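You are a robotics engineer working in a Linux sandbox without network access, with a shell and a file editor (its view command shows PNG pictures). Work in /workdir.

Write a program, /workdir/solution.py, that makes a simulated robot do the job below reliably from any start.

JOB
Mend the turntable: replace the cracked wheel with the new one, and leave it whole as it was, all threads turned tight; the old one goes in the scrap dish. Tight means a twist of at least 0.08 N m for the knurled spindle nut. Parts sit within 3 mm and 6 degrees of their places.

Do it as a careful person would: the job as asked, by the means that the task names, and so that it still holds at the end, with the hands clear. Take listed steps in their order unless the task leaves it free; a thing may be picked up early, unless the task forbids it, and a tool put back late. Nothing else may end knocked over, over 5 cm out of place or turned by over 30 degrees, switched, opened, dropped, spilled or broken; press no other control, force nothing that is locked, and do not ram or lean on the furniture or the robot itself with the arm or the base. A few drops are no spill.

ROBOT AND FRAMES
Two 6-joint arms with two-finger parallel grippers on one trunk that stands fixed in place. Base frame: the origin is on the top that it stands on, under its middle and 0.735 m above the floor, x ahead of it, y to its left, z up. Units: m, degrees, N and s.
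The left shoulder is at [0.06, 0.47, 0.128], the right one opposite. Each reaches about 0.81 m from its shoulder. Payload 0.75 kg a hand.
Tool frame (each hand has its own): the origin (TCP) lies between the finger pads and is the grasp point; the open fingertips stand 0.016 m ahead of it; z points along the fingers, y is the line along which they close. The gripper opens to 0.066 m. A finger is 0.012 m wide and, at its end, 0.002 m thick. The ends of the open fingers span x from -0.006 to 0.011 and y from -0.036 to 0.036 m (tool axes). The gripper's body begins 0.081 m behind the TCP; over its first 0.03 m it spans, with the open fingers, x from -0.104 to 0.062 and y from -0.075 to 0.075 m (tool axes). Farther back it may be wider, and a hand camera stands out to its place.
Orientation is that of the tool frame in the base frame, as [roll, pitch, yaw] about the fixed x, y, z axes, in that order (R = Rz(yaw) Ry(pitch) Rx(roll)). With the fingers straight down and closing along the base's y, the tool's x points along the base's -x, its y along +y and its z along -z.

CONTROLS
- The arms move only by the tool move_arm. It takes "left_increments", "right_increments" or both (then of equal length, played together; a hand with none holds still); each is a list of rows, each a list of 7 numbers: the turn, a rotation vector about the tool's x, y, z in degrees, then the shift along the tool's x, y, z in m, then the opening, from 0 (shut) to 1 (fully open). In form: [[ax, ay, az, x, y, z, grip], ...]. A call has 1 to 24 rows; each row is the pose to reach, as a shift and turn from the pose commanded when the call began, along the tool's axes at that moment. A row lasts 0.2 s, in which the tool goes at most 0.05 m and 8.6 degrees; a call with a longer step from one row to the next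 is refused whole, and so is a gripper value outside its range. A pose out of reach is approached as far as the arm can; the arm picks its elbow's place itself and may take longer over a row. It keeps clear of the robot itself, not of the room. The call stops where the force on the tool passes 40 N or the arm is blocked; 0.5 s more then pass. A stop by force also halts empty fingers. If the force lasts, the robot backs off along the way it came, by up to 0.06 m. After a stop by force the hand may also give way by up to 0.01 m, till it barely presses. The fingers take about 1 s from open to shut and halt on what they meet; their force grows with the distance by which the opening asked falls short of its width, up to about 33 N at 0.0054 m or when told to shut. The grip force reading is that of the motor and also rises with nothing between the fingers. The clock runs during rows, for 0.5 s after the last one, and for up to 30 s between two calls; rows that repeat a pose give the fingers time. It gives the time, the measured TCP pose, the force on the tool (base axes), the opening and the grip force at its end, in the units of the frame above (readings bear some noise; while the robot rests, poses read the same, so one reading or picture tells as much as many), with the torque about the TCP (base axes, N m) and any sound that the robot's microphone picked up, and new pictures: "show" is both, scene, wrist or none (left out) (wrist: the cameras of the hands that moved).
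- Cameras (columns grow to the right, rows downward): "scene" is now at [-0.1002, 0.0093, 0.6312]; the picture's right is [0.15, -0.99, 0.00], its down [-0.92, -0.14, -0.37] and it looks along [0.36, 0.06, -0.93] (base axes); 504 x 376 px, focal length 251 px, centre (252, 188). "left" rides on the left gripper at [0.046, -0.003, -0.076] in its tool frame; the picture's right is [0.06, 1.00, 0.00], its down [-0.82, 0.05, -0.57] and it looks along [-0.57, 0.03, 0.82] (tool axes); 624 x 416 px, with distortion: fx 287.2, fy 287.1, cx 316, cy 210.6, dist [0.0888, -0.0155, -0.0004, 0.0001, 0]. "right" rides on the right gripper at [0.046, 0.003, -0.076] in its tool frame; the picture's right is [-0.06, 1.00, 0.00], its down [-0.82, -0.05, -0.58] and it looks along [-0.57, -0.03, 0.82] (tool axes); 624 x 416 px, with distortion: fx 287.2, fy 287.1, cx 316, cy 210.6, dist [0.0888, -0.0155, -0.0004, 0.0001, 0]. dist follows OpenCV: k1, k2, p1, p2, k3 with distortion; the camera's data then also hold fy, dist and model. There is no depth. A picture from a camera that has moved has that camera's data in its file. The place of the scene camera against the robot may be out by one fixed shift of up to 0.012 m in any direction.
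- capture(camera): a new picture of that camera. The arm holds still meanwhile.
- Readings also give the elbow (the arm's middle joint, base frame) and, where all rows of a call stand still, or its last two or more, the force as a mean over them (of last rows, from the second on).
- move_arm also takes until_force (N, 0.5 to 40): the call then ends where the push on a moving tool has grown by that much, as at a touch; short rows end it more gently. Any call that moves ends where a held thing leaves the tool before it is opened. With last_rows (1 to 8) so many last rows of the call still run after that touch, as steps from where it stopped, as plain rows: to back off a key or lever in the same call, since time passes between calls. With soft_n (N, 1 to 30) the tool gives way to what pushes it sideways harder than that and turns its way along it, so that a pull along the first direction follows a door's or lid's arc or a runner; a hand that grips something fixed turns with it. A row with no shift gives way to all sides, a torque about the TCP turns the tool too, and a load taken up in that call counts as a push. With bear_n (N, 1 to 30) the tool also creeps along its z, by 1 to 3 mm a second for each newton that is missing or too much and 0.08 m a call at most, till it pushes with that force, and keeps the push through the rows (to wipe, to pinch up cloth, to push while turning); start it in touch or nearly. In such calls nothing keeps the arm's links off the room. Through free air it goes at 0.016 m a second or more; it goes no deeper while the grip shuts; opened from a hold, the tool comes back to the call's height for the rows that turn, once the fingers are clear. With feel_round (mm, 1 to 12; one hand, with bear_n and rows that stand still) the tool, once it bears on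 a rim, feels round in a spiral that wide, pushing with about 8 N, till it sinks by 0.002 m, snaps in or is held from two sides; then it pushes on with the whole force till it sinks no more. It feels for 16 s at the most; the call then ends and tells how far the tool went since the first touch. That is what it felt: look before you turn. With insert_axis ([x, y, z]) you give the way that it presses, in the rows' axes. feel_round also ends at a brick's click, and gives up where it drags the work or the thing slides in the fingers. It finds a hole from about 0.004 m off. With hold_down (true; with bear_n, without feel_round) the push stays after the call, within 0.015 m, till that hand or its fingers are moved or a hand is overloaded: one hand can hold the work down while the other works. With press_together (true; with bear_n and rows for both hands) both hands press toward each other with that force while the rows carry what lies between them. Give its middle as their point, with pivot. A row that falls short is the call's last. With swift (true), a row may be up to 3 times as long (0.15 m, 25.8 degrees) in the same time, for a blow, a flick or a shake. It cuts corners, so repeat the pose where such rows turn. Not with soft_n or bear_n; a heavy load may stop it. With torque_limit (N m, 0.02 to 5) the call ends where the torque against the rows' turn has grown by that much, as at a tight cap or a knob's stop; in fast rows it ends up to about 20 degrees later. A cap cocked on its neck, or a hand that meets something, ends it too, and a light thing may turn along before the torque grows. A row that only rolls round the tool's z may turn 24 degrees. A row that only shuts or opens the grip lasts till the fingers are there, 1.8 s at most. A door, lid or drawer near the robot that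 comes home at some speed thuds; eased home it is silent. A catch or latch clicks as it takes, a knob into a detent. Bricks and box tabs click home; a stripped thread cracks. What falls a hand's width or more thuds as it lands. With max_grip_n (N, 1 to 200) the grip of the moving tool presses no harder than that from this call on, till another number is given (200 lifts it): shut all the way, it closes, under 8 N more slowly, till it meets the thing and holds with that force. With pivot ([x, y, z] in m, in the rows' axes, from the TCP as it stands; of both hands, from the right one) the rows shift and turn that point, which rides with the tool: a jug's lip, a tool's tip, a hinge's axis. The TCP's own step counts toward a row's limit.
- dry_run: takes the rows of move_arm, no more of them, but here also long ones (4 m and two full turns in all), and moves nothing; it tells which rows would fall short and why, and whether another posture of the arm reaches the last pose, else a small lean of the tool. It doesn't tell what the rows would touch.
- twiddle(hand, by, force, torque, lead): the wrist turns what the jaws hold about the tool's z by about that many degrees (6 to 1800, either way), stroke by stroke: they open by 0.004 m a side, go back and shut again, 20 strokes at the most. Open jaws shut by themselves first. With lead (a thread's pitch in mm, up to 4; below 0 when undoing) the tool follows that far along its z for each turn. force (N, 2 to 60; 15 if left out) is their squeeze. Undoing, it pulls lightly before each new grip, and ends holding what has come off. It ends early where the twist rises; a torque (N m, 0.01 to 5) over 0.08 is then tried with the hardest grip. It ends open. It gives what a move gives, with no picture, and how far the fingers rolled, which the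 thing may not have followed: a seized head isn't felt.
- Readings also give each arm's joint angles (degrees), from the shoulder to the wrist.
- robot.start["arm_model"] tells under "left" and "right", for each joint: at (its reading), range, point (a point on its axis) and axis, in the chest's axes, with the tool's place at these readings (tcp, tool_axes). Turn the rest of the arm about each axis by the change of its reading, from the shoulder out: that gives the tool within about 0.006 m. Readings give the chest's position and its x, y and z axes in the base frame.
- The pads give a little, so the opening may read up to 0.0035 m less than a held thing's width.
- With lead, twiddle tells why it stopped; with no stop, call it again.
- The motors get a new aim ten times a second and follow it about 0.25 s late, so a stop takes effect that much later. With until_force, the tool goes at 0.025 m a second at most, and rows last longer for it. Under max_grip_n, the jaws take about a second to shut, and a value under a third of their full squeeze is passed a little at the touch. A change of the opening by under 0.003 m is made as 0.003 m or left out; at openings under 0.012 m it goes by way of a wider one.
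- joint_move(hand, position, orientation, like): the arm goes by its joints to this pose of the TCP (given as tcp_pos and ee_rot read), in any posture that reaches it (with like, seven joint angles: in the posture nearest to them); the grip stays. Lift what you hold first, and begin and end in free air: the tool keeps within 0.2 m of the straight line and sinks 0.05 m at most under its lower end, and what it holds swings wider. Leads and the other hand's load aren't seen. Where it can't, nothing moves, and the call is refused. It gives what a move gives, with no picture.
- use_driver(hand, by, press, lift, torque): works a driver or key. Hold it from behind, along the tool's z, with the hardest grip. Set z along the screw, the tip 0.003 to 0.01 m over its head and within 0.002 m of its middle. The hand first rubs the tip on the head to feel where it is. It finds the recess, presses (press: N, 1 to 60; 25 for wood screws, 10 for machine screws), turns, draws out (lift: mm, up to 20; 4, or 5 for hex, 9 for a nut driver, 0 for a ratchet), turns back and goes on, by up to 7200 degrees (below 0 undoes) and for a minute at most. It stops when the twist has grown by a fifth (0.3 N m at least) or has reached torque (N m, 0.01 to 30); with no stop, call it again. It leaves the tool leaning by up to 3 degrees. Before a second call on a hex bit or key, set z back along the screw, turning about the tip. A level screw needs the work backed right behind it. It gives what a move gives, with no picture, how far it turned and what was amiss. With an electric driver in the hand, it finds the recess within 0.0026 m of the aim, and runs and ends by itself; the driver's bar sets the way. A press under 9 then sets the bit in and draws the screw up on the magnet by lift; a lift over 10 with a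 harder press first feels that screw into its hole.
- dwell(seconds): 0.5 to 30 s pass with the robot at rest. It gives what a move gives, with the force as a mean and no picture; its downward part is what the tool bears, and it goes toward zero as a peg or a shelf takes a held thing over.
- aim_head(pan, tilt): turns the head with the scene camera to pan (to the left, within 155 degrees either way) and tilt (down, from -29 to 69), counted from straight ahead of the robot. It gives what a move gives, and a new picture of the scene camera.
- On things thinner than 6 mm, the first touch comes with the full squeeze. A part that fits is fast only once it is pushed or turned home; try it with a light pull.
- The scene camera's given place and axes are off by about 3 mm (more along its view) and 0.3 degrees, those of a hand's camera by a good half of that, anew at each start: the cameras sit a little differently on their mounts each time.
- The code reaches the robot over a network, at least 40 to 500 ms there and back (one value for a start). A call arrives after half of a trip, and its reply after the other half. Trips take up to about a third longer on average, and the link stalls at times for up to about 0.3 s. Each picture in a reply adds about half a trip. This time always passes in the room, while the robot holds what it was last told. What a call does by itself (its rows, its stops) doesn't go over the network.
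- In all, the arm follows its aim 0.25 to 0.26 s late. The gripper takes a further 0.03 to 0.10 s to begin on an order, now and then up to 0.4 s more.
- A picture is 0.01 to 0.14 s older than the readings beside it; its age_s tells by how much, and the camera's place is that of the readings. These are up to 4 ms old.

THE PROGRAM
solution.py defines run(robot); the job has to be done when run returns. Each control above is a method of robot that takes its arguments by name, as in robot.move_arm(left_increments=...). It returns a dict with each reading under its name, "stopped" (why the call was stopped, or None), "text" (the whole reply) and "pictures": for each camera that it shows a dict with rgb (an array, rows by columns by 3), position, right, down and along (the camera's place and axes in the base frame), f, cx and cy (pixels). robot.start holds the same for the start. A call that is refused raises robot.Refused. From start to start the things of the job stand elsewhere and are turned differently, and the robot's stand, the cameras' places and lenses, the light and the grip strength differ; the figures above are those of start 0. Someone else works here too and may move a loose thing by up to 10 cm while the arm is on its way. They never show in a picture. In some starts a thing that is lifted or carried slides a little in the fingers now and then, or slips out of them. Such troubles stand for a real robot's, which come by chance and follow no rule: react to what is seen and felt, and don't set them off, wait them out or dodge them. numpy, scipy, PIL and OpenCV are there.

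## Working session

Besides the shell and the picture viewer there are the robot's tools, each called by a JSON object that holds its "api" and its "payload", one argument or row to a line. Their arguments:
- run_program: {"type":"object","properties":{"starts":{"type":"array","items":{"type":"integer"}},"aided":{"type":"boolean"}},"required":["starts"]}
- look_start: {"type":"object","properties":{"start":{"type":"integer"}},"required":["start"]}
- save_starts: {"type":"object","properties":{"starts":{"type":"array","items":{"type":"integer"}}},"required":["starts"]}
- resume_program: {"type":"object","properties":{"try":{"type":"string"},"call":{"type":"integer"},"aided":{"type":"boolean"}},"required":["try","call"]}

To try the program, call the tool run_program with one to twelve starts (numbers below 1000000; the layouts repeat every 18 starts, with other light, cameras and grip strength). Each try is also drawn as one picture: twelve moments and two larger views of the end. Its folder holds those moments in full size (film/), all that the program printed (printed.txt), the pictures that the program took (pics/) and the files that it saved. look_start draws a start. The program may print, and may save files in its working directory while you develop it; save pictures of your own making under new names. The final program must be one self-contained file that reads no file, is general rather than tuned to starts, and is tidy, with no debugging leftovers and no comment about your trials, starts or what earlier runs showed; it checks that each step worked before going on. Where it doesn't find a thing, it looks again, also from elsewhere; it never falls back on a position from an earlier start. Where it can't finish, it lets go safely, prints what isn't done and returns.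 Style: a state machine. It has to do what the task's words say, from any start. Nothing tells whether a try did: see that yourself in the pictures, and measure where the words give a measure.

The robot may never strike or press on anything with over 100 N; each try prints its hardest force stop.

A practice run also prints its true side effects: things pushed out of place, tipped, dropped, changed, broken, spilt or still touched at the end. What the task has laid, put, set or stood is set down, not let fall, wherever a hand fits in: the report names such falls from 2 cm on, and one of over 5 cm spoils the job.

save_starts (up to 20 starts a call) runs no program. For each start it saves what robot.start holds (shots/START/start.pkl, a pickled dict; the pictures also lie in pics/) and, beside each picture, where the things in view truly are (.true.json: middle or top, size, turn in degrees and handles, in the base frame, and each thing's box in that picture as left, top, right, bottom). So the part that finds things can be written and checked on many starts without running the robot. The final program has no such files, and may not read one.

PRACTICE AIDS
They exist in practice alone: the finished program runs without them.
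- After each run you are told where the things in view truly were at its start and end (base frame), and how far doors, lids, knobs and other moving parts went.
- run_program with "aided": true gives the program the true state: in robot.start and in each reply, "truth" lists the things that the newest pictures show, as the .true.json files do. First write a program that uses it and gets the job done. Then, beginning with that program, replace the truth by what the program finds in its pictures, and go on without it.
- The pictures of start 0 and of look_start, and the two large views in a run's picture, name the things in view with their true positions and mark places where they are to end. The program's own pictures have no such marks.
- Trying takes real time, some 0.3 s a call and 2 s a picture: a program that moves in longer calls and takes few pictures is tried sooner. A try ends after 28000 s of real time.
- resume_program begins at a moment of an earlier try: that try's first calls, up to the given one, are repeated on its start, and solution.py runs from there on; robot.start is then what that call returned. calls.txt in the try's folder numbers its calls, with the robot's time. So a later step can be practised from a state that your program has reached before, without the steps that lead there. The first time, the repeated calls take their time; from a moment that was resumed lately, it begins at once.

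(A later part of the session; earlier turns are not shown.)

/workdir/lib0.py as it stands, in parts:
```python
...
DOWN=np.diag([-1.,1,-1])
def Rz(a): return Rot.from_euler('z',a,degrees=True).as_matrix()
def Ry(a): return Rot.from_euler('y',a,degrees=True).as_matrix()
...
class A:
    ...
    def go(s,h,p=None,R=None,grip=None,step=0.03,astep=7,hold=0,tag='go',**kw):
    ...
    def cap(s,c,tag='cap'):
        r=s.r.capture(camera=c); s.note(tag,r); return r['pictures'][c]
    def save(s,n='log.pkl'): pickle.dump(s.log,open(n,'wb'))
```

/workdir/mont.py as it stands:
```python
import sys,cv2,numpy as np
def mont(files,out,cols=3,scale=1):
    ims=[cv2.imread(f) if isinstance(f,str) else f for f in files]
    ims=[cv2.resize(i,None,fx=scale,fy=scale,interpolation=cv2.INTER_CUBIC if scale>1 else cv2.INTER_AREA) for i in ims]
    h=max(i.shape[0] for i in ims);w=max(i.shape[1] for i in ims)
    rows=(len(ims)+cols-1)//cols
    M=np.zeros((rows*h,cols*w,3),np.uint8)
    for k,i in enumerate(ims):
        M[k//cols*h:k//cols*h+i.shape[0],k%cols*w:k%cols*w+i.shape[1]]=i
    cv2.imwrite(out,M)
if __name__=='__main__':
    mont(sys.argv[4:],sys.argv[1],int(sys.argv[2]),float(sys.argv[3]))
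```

```bash
cd /workdir; ls runs/003_start0 runs/003_start0/pics; head -c 5000 runs/003_start0/printed.txt; cat runs/003_start0/calls.txt; cd runs/003_start0/pics; python3 ../../../mont.py ../../../v/a.png 2 1.5 $(ls *scene.png | sed -n 2,5p);  python3 ../../../mont.py ../../../v/b.png 3 1 $(ls *right.png *left.png| tail -n +3)
```

```text
runs/003_start0:
calls.txt
film
film.png
log.pkl
pics
printed.txt
solution.py

runs/003_start0/pics:
000_left.json
000_left.png
000_right.json
000_right.png
000_scene.json
000_scene.png
001_scene.json
001_scene.png
002_scene.json
002_scene.png
003_scene.json
003_scene.png
004_scene.json
004_scene.png
005_scene.json
005_scene.png
007_right.json
007_right.png
009_right.json
009_right.png
013_right.json
013_right.png
015_right.json
015_right.png
019_left.json
019_left.png
022_left.json
022_left.png
027_right.json
027_right.png
029_right.json
029_right.png
[{'name': 'turntable', 'centre': [0.194, -0.124, 0.054], 'size': [0.28, 0.21, 0.108], 'yaw': 102.0, 'tilt': 0, 'foot_top_z': [0.0, 0.108]}, {'name': 'new wheel', 'centre': [0.25, 0.163, 0.017], 'size': [0.044, 0.044, 0.009], 'yaw': 80.0, 'tilt': 0, 'foot_top_z': [0.012, 0.021]}, {'name': 'platter', 'centre': [0.201, -0.158, 0.08], 'size': [0.176, 0.176, 0.04], 'yaw': 102.0, 'tilt': 0, 'foot_top_z': [0.06, 0.1]}, {'name': 'record weight', 'centre': [0.201, -0.158, 0.117], 'size': [0.052, 0.052, 0.034], 'yaw': 102.0, 'tilt': 0, 'foot_top_z': [0.1, 0.134]}, {'name': 'turntable scrap', 'top': [0.0, 0.194, 0.004], 'size': [0.104, 0.094], 'yaw': 73.0}, {'name': 'spares tray', 'centre': [0.222, 0.203, 0.006], 'size': [0.17, 0.17, 0.012], 'yaw': 80.0, 'tilt': 0, 'foot_top_z': [0.0, 0.012]}]
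time_s: 13.4
left_tcp_pos: [0.3967, 0.4698, 0.2947]
left_ee_rot: [179.8, -0.5, 179.8]
left_ft_force: [2.8, 1.5, 2.6]
left_torque: [-0.09, 0.18, -0.01]
left_grip_width: 0.0659
left_grasp_force: 0.1
left_joint angles: [0.1, -2.7, 0.0, 80.4, -0.2, 102.9, -0.2]
left_elbow: [0.1051, 0.4699, 0.43]
right_tcp_pos: [0.3781, -0.4192, 0.2984]
right_ee_rot: [-179.7, -0.7, 180.0]
right_ft_force: [2.5, -0.6, 2.3]
right_torque: [0.02, 0.18, 0.02]
right_grip_width: 0.0659
right_grasp_force: 0.1
right_joint angles: [9.2, -5.2, 0.0, 82.5, -0.1, 103.4, 9.1]
right_elbow: [0.092, -0.4649, 0.4321]
chest position: [0.0001, 0.0, 0.128]
chest axes: [[1.0, 0.0, 0.0], [0.0, 1.0, 0.0], [0.0, 0.0, 1.0]]
head pan, tilt: [109.9, 68.8]
go right t 18.9 pos [ 0.2583 -0.1629  0.2582] err [-1.7 -4.9 -1.8] rerr [-0.9 -0.1  0.1] F [-7.0, -12.2, -8.3] T [-0.29, 0.28, 0.01] w 0.0659 0.0 q [57.4, 2.0, 0.0, 81.9, -0.5, 96.8, 57.3] stop None
dict_keys(['stopped', 'text', 'taken', 'truth', 'pictures']) taken [{'name': 'turntable', 'centre': [0.194, -0.124, 0.054], 'size': [0.28, 0.21, 0.108], 'yaw': 102.0, 'tilt': 0, 'foot_top_z': [0.0, 0.108]}, {'name': 'new wheel', 'centre': [0.25, 0.163, 0.017], 'size': [0.044, 0.044, 0.009], 'yaw': 80.0, 'tilt': 0, 'foot_top_z': [0.012, 0.021]}, {'name': 'platter', 'centre': [0.201, -0.158, 0.08], 'size': [0.176, 0.176, 0.04], 'yaw': 102.0, 'tilt': 0, 'foot_top_z': [0.06, 0.1]}, {'name': 'record weight', 'centre': [0.201, -0.158, 0.117], 'size': [0.052, 0.052, 0.034], 'yaw': 102.0, 'tilt': 0, 'foot_top_z': [0.1, 0.134]}, {'name': 'turntable scrap', 'top': [0.0, 0.194, 0.004], 'size': [0.104, 0.094], 'yaw': 73.0}, {'name': 'spares tray', 'centre': [0.222, 0.203, 0.006], 'size': [0.17, 0.17, 0.012], 'yaw': 80.0, 'tilt': 0, 'foot_top_z': [0.0, 0.012]}]
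go right t 20.6 pos [ 0.2594 -0.1586  0.1842] err [-0.6 -0.6  4.2] rerr [-0.1 -0.6  0.1] F [0.2, 2.5, 6.6] T [-0.2, 0.21, -0.07] w 0.0659 0.0 q [57.7, 2.3, 0.0, 95.6, -0.5, 81.8, 57.6] stop None
go right t 22.3 pos [ 0.2591 -0.1589  0.258 ] err [-0.9 -0.9 -2. ] rerr [-0.6 -0.3 -0. ] F [-7.0, -12.6, -10.0] T [0.29, -0.06, 0.05] w 0.0659 0.1 q [57.7, 2.4, 0.0, 81.3, -0.5, 96.6, 57.6] stop None
go right t 25.2 pos [ 0.2025 -0.2779  0.1975] err [ 2.5  2.1 -2.5] rerr [-0.7 -0.4  0.7] F [6.1, 9.4, 6.0] T [-0.26, 0.06, 0.02] w 0.0659 0.2 q [54.1, -22.2, 0.0, 118.1, -0.7, 84.4, 123.4] stop None
go right t 26.9 pos [ 0.2011 -0.2802  0.1241] err [ 1.1 -0.2  4.1] rerr [ 0.1 -0.8 -0.1] F [2.0, 0.7, 7.1] T [-0.24, 0.12, 0.05] w 0.0659 0.0 q [53.9, -19.8, 0.0, 130.7, -0.6, 68.6, 124.2] stop None
go right t 29.0 pos [ 0.1997 -0.2795  0.2429] err [-0.3  0.5 -7.1] rerr [-1.3  0.2 -0.2] F [-0.3, -2.0, -8.5] T [0.17, -0.23, -0.02] w 0.0659 0.0 q [54.3, -22.5, 0.0, 109.7, -0.7, 93.9, 124.5] stop None
go left t 32.3 pos [0.2785 0.1739 0.2004] err [-1.5  3.9  0.4] rerr [ 0.8 -0.1  0. ] F [-7.2, 11.4, -3.9] T [0.29, 0.3, -0.02] w 0.0659 0.0 q [53.8, 2.3, 0.0, 92.6, -0.5, 85.8, 53.8] stop None
go left t 34.4 pos [0.2621 0.1662 0.0747] err [2.1 1.2 4.7] rerr [ 0.4 -0.6  0.1] F [0.7, 0.2, 6.0] T [0.29, 0.29, 0.0] w 0.0659 0.1 q [56.7, 8.0, 0.0, 110.3, -0.8, 61.7, 57.2] stop None
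go left t 36.7 pos [0.2629 0.1644 0.2376] err [  2.9  -0.6 -12.4] rerr [2.1 0.4 0.2] F [1.4, -1.3, -7.6] T [-0.3, -0.18, 0.01] w 0.0659 0.0 q [56.9, 2.8, 0.0, 84.8, -0.8, 94.4, 57.0] stop None
go right t 39.6 pos [ 0.1988 -0.2034  0.2485] err [-1.2 -3.4 -1.5] rerr [-0.6 -0.5 -0.6] F [-5.6, -10.1, -7.8] T [-0.32, 0.11, 0.0] w 0.0659 0.0 q [62.9, -10.9, 0.0, 98.2, -0.7, 93.1, 63.4] stop None
go right t 42.8 pos [-0.1441 -0.1541  0.1922] err [ 5.9 -4.1 -7.8] rerr [-0.7 -1.5  0.3] F [8.9, -11.5, -5.6] T [-0.17, -0.22, 0.04] w 0.0659 0.0 q [123.3, 4.5, 0.0, 91.4, -0.8, 85.5, 123.1] stop None
go right t 44.6 pos [-0.1466 -0.1507  0.1473] err [ 3.4 -0.7 27.3] rerr [-0.5 -1.4  0.4] F [4.7, -5.3, -7.5] T [0.21, 0.29, -0.02] w 0.0659 0.1 q [123.3, 6.5, 0.0, 97.4, -0.8, 77.2, 123.1] stop stopped in row 3 (right hand): the force on the tool passed its limit at 40 N (the readings are from after the stop); the commanded pose is now the measured one
time_s: 44.6
left_tcp_pos: [0.2625, 0.1642, 0.2394]
left_ee_rot: [177.9, -0.4, -179.8]
left_ft_force: [1.0,1 2.8 s aim_head
2 7.7 s aim_head
3 9.5 s aim_head
4 13.4 s aim_head
5 16.0 s aim_head
6 18.9 s move_arm
7 19.1 s capture
8 20.6 s move_arm
9 20.8 s capture
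10 22.3 s move_arm
11 25.2 s move_arm
12 25.4 s capture
13 26.9 s move_arm
14 27.2 s capture
15 29.0 s move_arm
16 32.3 s move_arm
17 32.5 s capture
18 34.4 s move_arm
19 34.6 s capture
20 36.7 s move_arm
21 39.6 s move_arm
22 42.8 s move_arm
23 43.0 s capture
24 44.6 s move_arm
25 44.8 s capture
```

View /workdir/v/a.png

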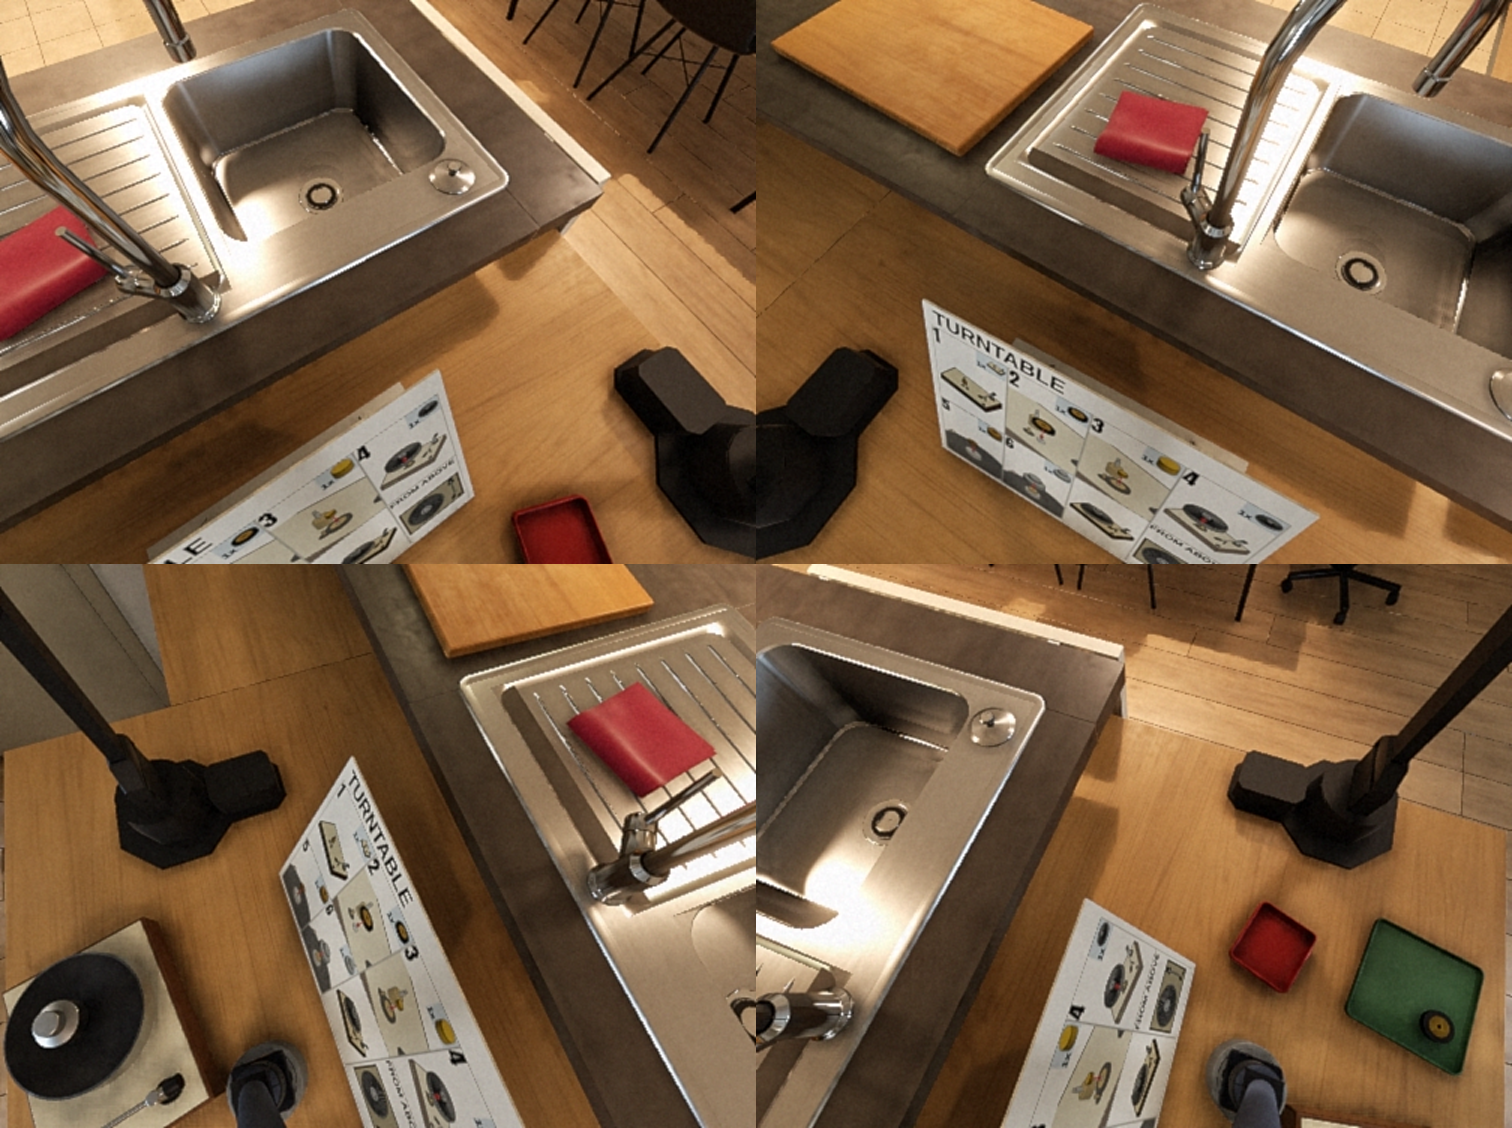

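View /workdir/v/b.png

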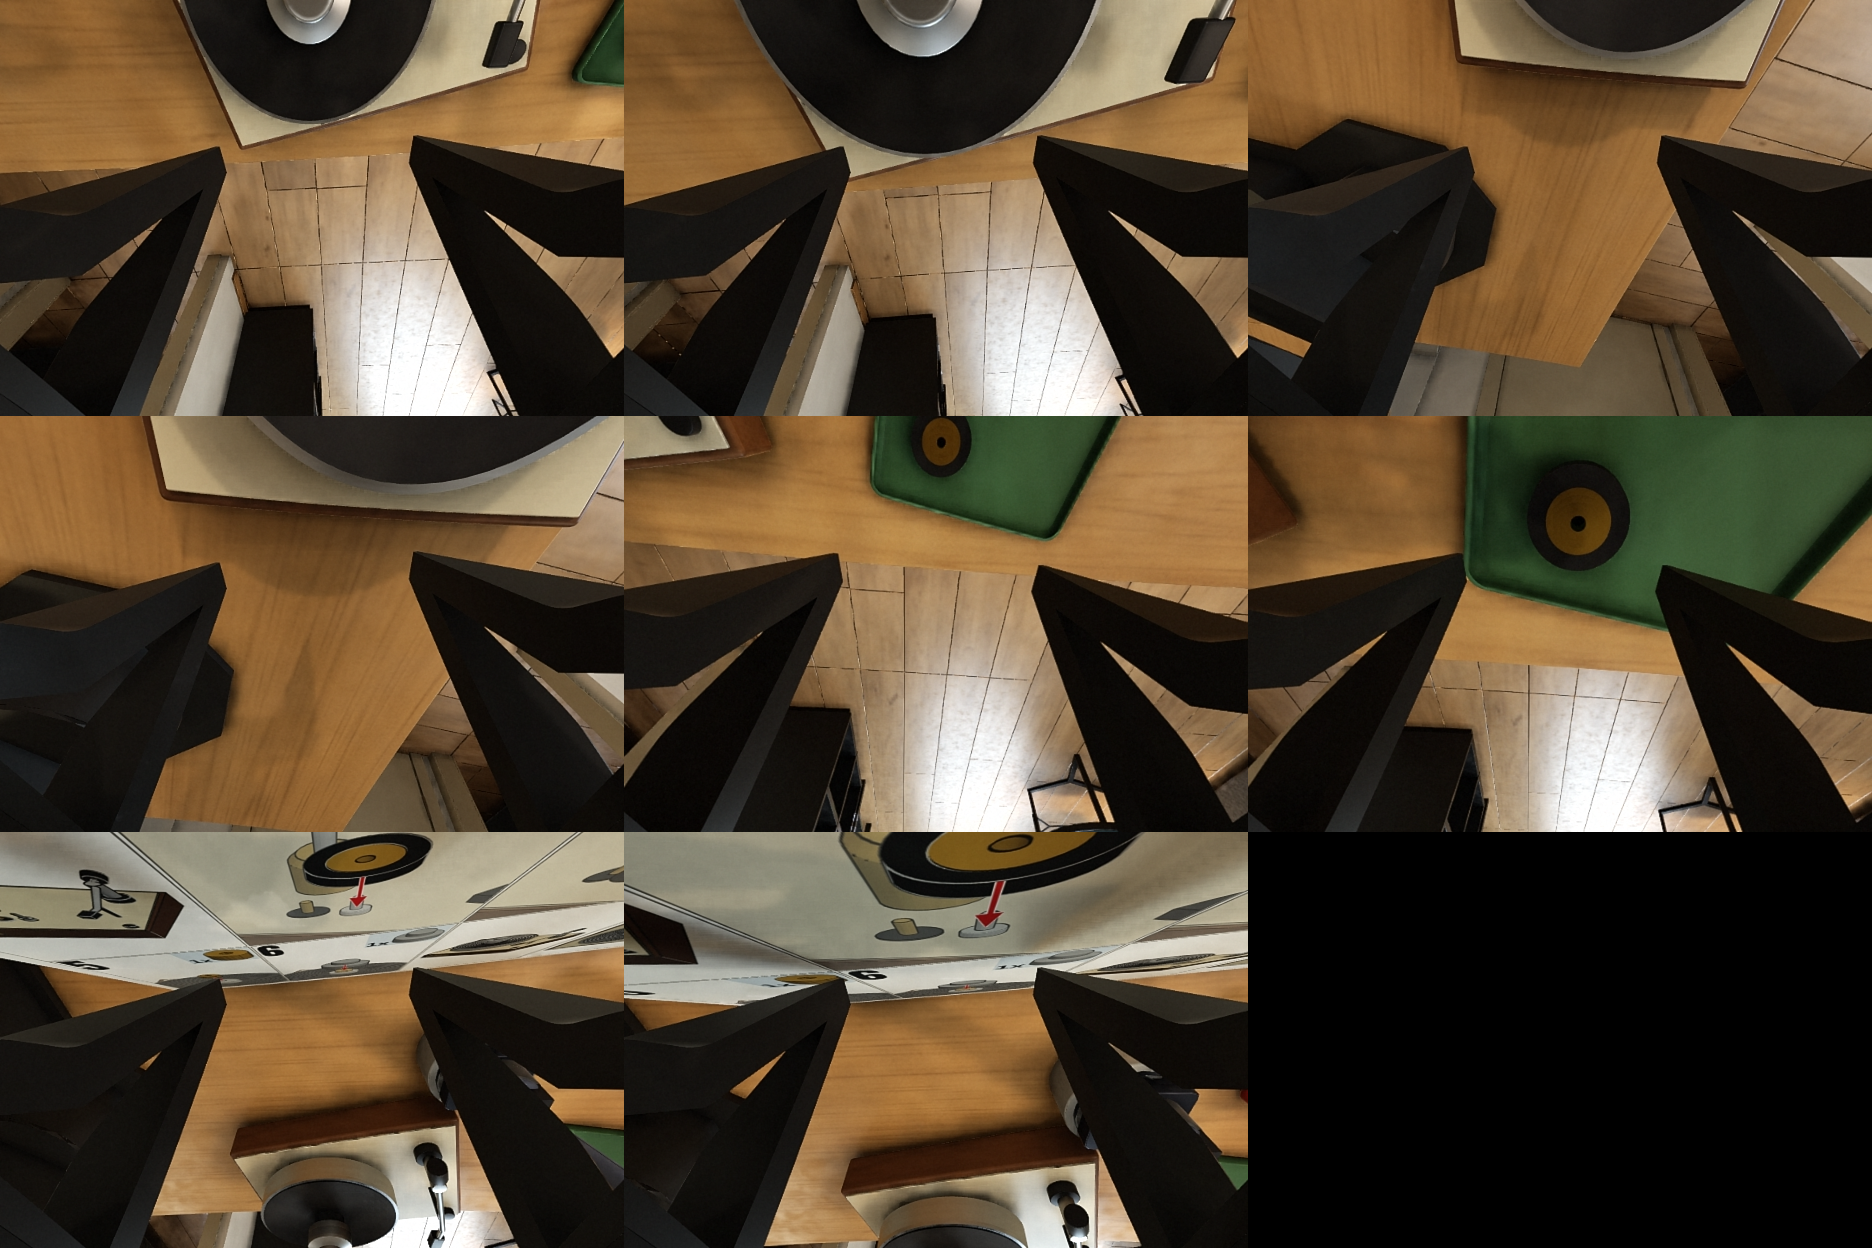

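View /workdir/runs/003_start0/film.png

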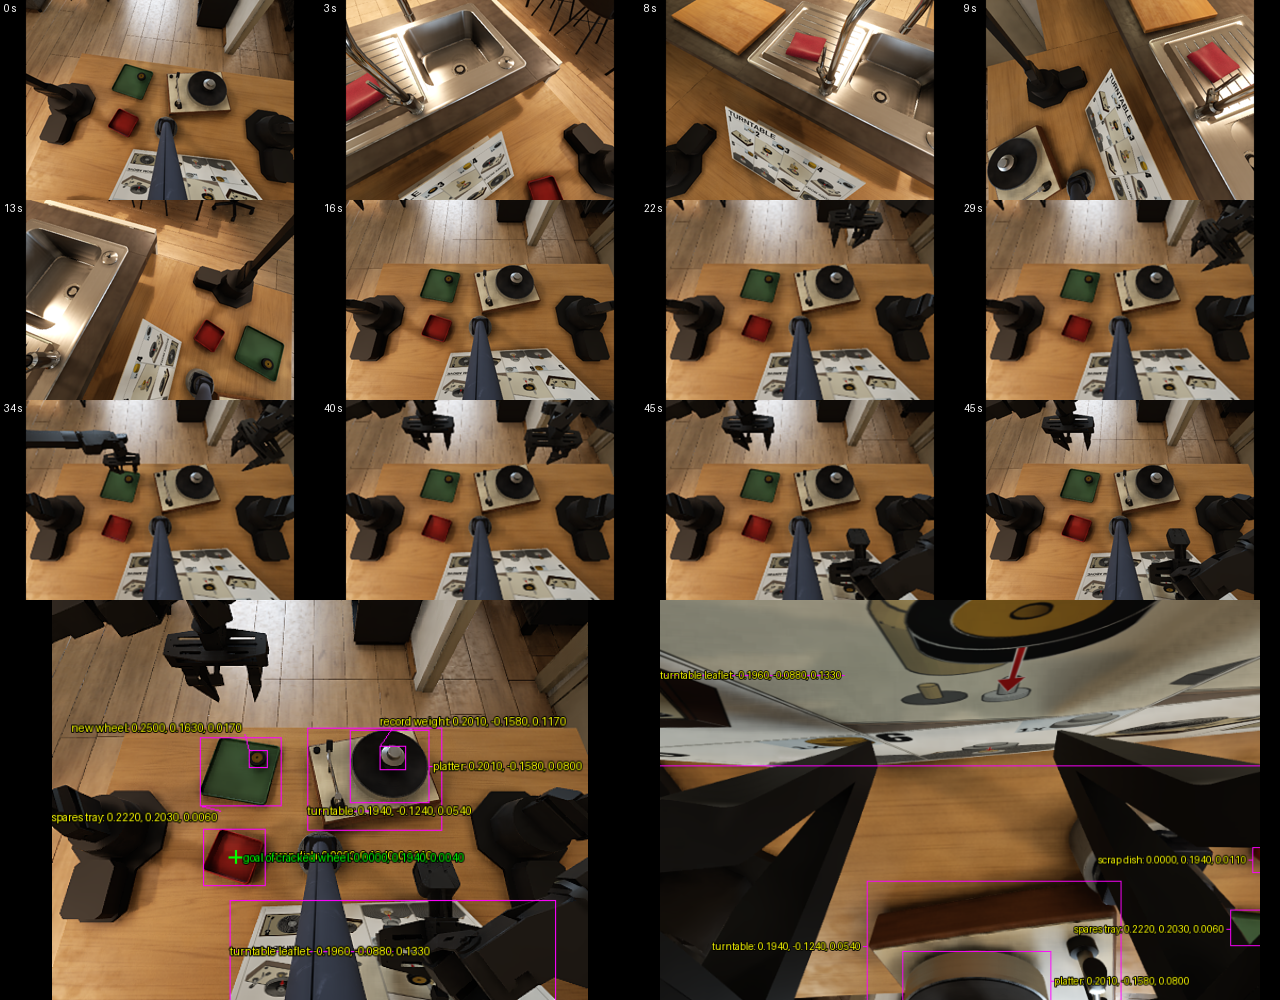

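```bash
cd /workdir; cat > e1.py <<'E'
def run(robot):
    a=A(robot)
    a.go('right',[0.2,-0.25,0.3],DOWN)
    for p,R in [([0.0,-0.25,0.3],Ry(45)@DOWN),([-0.07,-0.25,0.26],Ry(45)@DOWN),([-0.06,-0.25,0.17],Ry(45)@DOWN),([-0.07,-0.15,0.26],Rz(-25)@Ry(45)@DOWN),([-0.06,-0.15,0.17],Rz(-25)@Ry(45)@DOWN)]:
        a.go('right',p,R); a.cap('right')
    a.go('right',[0.0,-0.25,0.3]);a.go('right',[0.2,-0.25,0.3],DOWN)
    a.go('left',[0.2,0.25,0.3],DOWN)
    for p,R in [([0.0,0.15,0.3],Rz(25)@Ry(45)@DOWN),([-0.07,0.14,0.26],Rz(25)@Ry(45)@DOWN),([-0.06,0.14,0.17],Rz(25)@Ry(45)@DOWN)]:
        a.go('left',p,R); a.cap('left')
    a.go('right',[0.2,-0.33,0.16],Rz(-90)@Ry(50)@DOWN); a.cap('right')
    a.go('right',[0.2,-0.28,0.11],Rz(-90)@Ry(50)@DOWN); a.cap('right')
    a.go('right',[0.2,-0.28,0.2],Rz(-90)@Ry(50)@DOWN); a.cap('right')
    a.go('right',[0.2,-0.2,0.17],Rz(-90)@Ry(30)@DOWN); a.cap('right')
    a.save()
E
cat lib0.py e1.py > solution.py
```

```text
(no output)
```

{"api": "run_program", "payload": {
  "starts": [0],
  "aided": true
}}

```text
start 0: the program ran to its end; ended at 35 s after 28 calls; force stops 0; side effects: none; picture: runs/004_start0/film.png
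truly, at the start (base frame, m): turntable middle [0.194, -0.124, 0.054], turned 102.0 degrees; new wheel middle [0.25, 0.163, 0.017], turned 80.0 degrees; platter middle [0.201, -0.158, 0.08], turned 102.0 degrees; record weight middle [0.201, -0.158, 0.117], turned 102.0 degrees; turntable scrap top [0.0, 0.194, 0.004], turned 73.0 degrees; spares tray middle [0.222, 0.203, 0.006], turned 80.0 degrees
truly, at the end (base frame, m): turntable middle [0.194, -0.124, 0.054], turned 102.0 degrees; new wheel middle [0.25, 0.163, 0.017], turned 80.0 degrees; platter middle [0.201, -0.158, 0.08], turned 102.0 degrees; record weight middle [0.201, -0.158, 0.117], turned 102.0 degrees; turntable scrap top [0.0, 0.194, 0.004], turned 73.0 degrees; scrap dish middle [0.0, 0.194, 0.011], turned 73.0 degrees; turntable leaflet middle [-0.192, -0.088, 0.133], turned 93.0 degrees; spares tray middle [0.222, 0.203, 0.006], turned 80.0 degrees
 0.3] F [0.1, 0.9, 7.4] T [-0.22, 0.0, 0.23] w 0.0659 0.1 q [85.0, -21.8, 0.0, 134.3, 44.8, 77.4, 70.3] stop None
go right t 10.3 pos [-0.0707 -0.1539  0.2511] err [-0.7 -3.9 -8.9] rerr [-0.9 -1.   0.2] F [1.6, -10.4, -5.9] T [-0.26, 0.1, 0.25] w 0.0659 0.1 q [91.1, -18.5, 0.0, 115.4, 42.5, 67.5, 104.6] stop None
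go right t 12.2 pos [-0.0603 -0.1503  0.1696] err [-0.3 -0.3 -0.4] rerr [ 0.1 -1.1  0.4] F [0.1, 1.9, 7.7] T [-0.21, 0.0, 0.27] w 0.0659 0.0 q [88.8, -13.8, 0.0, 127.5, 49.3, 56.8, 88.3] stop None
go right t 14.5 pos [-0.0005 -0.2481  0.2898] err [ -0.5   1.9 -10.2] rerr [-1.4 -0.7  0.2] F [-2.5, 1.2, -9.1] T [0.16, -0.23, -0.2] w 0.0659 0.0 q [68.3, -34.4, 0.0, 119.7, 43.8, 91.9, 96.1] stop None
go right t 16.8 pos [ 0.1948 -0.2523  0.2979] err [-5.2 -2.3 -2.1] rerr [-0.3 -0.1  0.1] F [-7.1, -9.3, -10.0] T [-0.29, 0.26, 0.01] w 0.0659 0.2 q [58.4, -18.0, 0.0, 95.3, -0.2, 102.9, 58.2] stop None
go left t 19.5 pos [0.1988 0.2537 0.299 ] err [-1.2  3.7 -1. ] rerr [ 0.5 -0.4  0. ] F [-4.4, 8.5, -6.3] T [0.36, 0.29, -0.04] w 0.0659 0.2 q [57.7, -17.7, 0.0, 94.8, -0.6, 103.1, 57.6] stop None
go left t 21.9 pos [0.0032 0.1498 0.2965] err [ 3.2 -0.2 -3.5] rerr [ 0.8 -1.4 -0.1] F [1.9, -3.4, 5.8] T [0.27, -0.06, -0.29] w 0.0659 0.1 q [75.5, -16.5, 0.0, 104.8, 42.8, 84.3, 98.8] stop None
go left t 23.6 pos [-0.0686  0.1404  0.2588] err [ 1.4  0.4 -1.2] rerr [ 0.3 -1.  -0.2] F [1.3, 0.1, 4.3] T [0.24, 0.1, -0.25] w 0.0659 0.2 q [90.6, -16.4, 0.0, 112.2, 42.5, 68.2, 104.6] stop None
go left t 25.5 pos [-0.0596  0.1419  0.168 ] err [ 0.4  1.9 -2. ] rerr [ 0.4 -1.1 -0.5] F [-0.3, 0.5, 6.1] T [0.25, 0.0, -0.32] w 0.0659 0.1 q [88.7, -11.9, 0.0, 125.9, 49.3, 57.0, 88.4] stop None
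go right t 29.6 pos [ 0.2005 -0.3295  0.1617] err [0.5 0.5 1.7] rerr [-0.4 -0.3  0.7] F [11.6, -1.1, 3.7] T [-0.07, 0.13, 0.2] w 0.0659 0.1 q [-4.7, -37.8, 0.0, 149.4, 50.5, 80.0, 69.6] stop None
go right t 31.3 pos [ 0.2027 -0.2819  0.1144] err [ 2.7 -1.9  4.4] rerr [-0.1 -1.2  0.3] F [1.5, -1.4, 7.3] T [-0.02, 0.13, 0.2] w 0.0659 0.1 q [14.1, -30.0, 0.0, 155.7, 61.1, 57.8, 66.7] stop None
go right t 33.2 pos [ 0.1991 -0.2802  0.1938] err [-0.9 -0.2 -6.2] rerr [-0.4  0.5  0. ] F [0.9, 1.5, -10.3] T [0.12, -0.22, -0.23] w 0.0659 0.0 q [15.1, -39.7, 0.0, 143.9, 51.8, 69.7, 88.8] stop None
go right t 34.9 pos [ 0.1985 -0.2046  0.1691] err [-1.5 -4.6 -0.9] rerr [-0.1 -0.4 -0. ] F [-5.7, -8.4, -4.1] T [-0.22, 0.25, 0.14] w 0.0659 0.0 q [50.5, -25.1, 0.0, 131.2, 23.3, 52.1, 129.5] stop None
```

```bash
cd /workdir; cd runs/004_start0/pics; L=$(ls *right.png *left.png| tail -n +3); echo $L; python3 ../../../mont.py ../../../v/b.png 3 1 $L
```

```text
003_right.png 006_right.png 008_right.png 010_right.png 013_right.png 019_left.png 021_left.png 024_left.png 026_right.png 029_right.png 031_right.png 033_right.png
```

View /workdir/v/b.png

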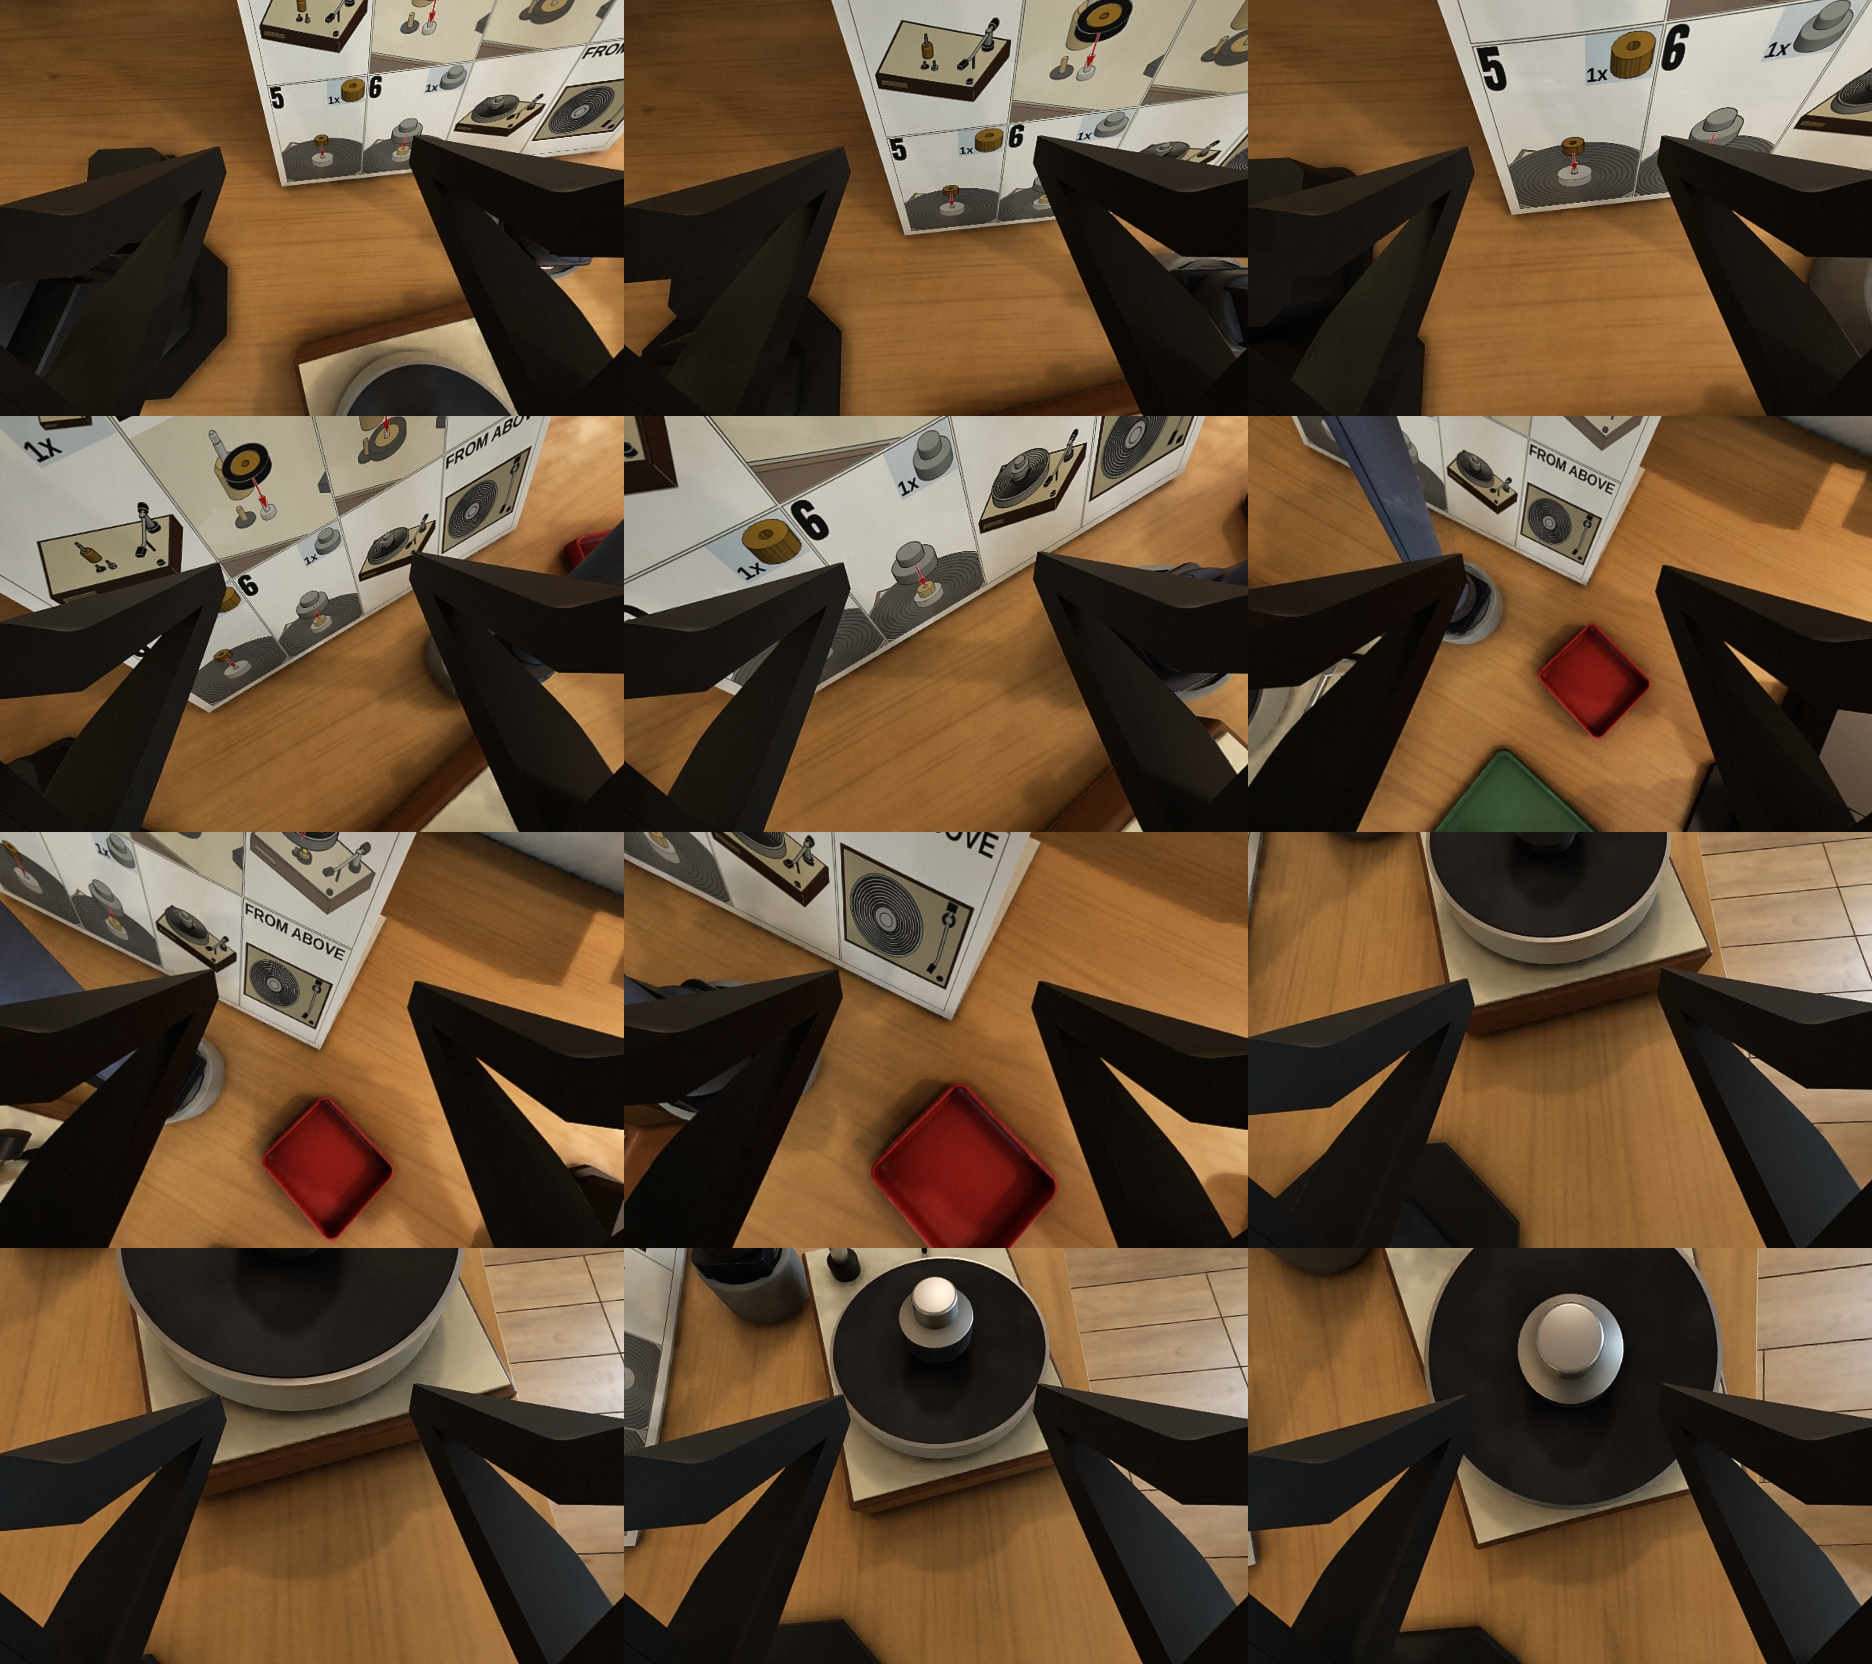

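```bash
cd /workdir; cat > e1.py <<'E'
def run(robot):
    a=A(robot)
    a.go('right',[0.2,-0.25,0.3],DOWN)
    for p,R in [([-0.03,-0.25,0.3],Ry(65)@DOWN),([-0.1,-0.17,0.24],Ry(70)@DOWN),([-0.1,-0.1,0.24],Rz(-20)@Ry(70)@DOWN),([-0.12,-0.07,0.22],Rz(-25)@Ry(70)@DOWN),([-0.1,-0.07,0.24],Rz(-45)@Ry(70)@DOWN)]:
        a.go('right',p,R); a.cap('right')
    a.go('right',[0.0,-0.25,0.3]);a.go('right',[0.2,-0.25,0.3],DOWN)
    a.go('left',[0.2,0.25,0.3],DOWN)
    for p,R in [([-0.03,0.17,0.3],Rz(15)@Ry(65)@DOWN),([-0.1,0.12,0.24],Rz(15)@Ry(70)@DOWN),([-0.1,0.09,0.22],Rz(40)@Ry(70)@DOWN)]:
        a.go('left',p,R); a.cap('left')
    a.save()
E
cat lib0.py e1.py > solution.py
```

```text
(no output)
```

{"api": "run_program", "payload": {
  "starts": [0],
  "aided": true
}}

```text
start 0: the program ran to its end; ended at 28 s after 20 calls; force stops 0; side effects: none; picture: runs/005_start0/film.png
truly, at the start (base frame, m): turntable middle [0.194, -0.124, 0.054], turned 102.0 degrees; new wheel middle [0.25, 0.163, 0.017], turned 80.0 degrees; platter middle [0.201, -0.158, 0.08], turned 102.0 degrees; record weight middle [0.201, -0.158, 0.117], turned 102.0 degrees; turntable scrap top [0.0, 0.194, 0.004], turned 73.0 degrees; spares tray middle [0.222, 0.203, 0.006], turned 80.0 degrees
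truly, at the end (base frame, m): turntable middle [0.194, -0.124, 0.054], turned 102.0 degrees; new wheel middle [0.25, 0.163, 0.017], turned 80.0 degrees; platter middle [0.201, -0.158, 0.08], turned 102.0 degrees; record weight middle [0.201, -0.158, 0.117], turned 102.0 degrees; turntable scrap top [0.0, 0.194, 0.004], turned 73.0 degrees; turntable leaflet middle [-0.192, -0.088, 0.133], turned 93.0 degrees; scrap dish middle [0.0, 0.194, 0.011], turned 73.0 degrees; spares tray middle [0.222, 0.203, 0.006], turned 80.0 degrees
go right t 2.5 pos [ 0.2002 -0.2526  0.2971] err [ 0.2 -2.6 -2.9] rerr [-0.8  0.2  0. ] F [-0.2, -0.9, -0.9] T [-0.24, 0.27, 0.05] w 0.0659 0.0 q [57.4, -17.2, 0.0, 94.7, -0.2, 103.2, 57.3] stop None
go right t 5.2 pos [-0.0265 -0.2482  0.2943] err [ 3.5  1.8 -5.7] rerr [-1.1 -1.5  0.3] F [7.0, 10.6, 5.5] T [-0.12, -0.02, 0.27] w 0.0659 0.0 q [67.6, -21.4, 0.0, 120.2, 59.1, 106.3, 72.3] stop None
go right t 7.3 pos [-0.0976 -0.1737  0.2355] err [ 2.4 -3.7 -4.5] rerr [-0.7 -1.4  0.1] F [-0.2, -10.0, -2.2] T [-0.15, -0.01, 0.32] w 0.0659 0.2 q [84.6, -6.4, 0.0, 120.8, 68.2, 86.3, 65.8] stop None
go right t 9.0 pos [-0.0991 -0.1044  0.2321] err [ 0.9 -4.4 -7.9] rerr [-0.7 -1.3  0.5] F [0.9, -13.6, -2.4] T [-0.02, -0.01, 0.3] w 0.0659 0.1 q [87.0, -5.1, 0.0, 120.1, 76.1, 66.9, 71.2] stop None
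go right t 10.5 pos [-0.1197 -0.0741  0.2121] err [ 0.3 -4.1 -7.9] rerr [-1.  -1.3  0.5] F [1.6, -12.7, -1.2] T [-0.1, 0.01, 0.34] w 0.0659 0.1 q [91.9, -0.7, 0.0, 119.2, 81.4, 57.7, 69.4] stop None
go right t 12.2 pos [-0.1011 -0.0665  0.2269] err [ -1.1   3.5 -13.1] rerr [-0.9 -1.2  0.5] F [0.1, 14.5, 1.1] T [0.04, -0.03, 0.3] w 0.0659 0.0 q [96.0, -10.1, 0.0, 126.6, 89.3, 36.2, 73.9] stop None
go right t 14.9 pos [-0.0026 -0.2468  0.2966] err [-2.6  3.2 -3.4] rerr [-0.3 -0.5  0.1] F [1.8, 6.3, 3.1] T [0.12, 0.04, -0.22] w 0.0659 0.0 q [52.5, -48.5, 0.0, 139.4, 69.4, 82.7, 91.7] stop None
go right t 18.1 pos [ 0.1965 -0.2513  0.2978] err [-3.5 -1.3 -2.2] rerr [-0.5 -0.2 -0.4] F [-5.7, -10.3, -10.0] T [-0.29, 0.26, 0.01] w 0.0659 0.2 q [58.3, -17.6, 0.0, 95.0, -0.4, 102.9, 58.6] stop None
go left t 20.8 pos [0.1988 0.2531 0.2992] err [-1.2  3.1 -0.8] rerr [ 0.4 -0.4  0. ] F [-4.3, 8.4, -7.0] T [0.16, 0.17, -0.04] w 0.0659 0.2 q [57.8, -17.7, 0.0, 94.8, -0.5, 103.0, 57.6] stop None
go left t 23.5 pos [-0.028   0.1707  0.2948] err [ 2.   0.7 -5.2] rerr [ 0.7 -1.7 -0.1] F [2.8, -2.8, 4.2] T [0.2, -0.04, -0.35] w 0.0659 0.1 q [71.6, -16.6, 0.0, 115.7, 63.0, 89.1, 80.4] stop None
go left t 25.4 pos [-0.0996  0.1212  0.2376] err [ 0.4  1.2 -2.4] rerr [ 0.1 -1.5 -0.1] F [0.9, -1.1, 6.3] T [0.12, 0.02, -0.45] w 0.0659 0.1 q [86.2, -6.2, 0.0, 120.2, 74.1, 71.7, 70.4] stop None
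go left t 27.4 pos [-0.1     0.0882  0.2054] err [  0.   -1.8 -14.6] rerr [ 1.6 -1.1 -0.4] F [1.5, -13.9, -1.5] T [0.0, 0.11, -0.43] w 0.0659 0.1 q [93.6, -9.9, 0.0, 130.8, 90.5, 42.8, 68.1] stop None
```

```bash
cd /workdir; cd runs/005_start0/pics; L=$(ls *right.png *left.png| tail -n +3); echo $L; python3 ../../../mont.py ../../../v/b.png 3 1 $L
```

```text
004_right.png 006_right.png 008_right.png 011_right.png 013_right.png 020_left.png 022_left.png 024_left.png
```

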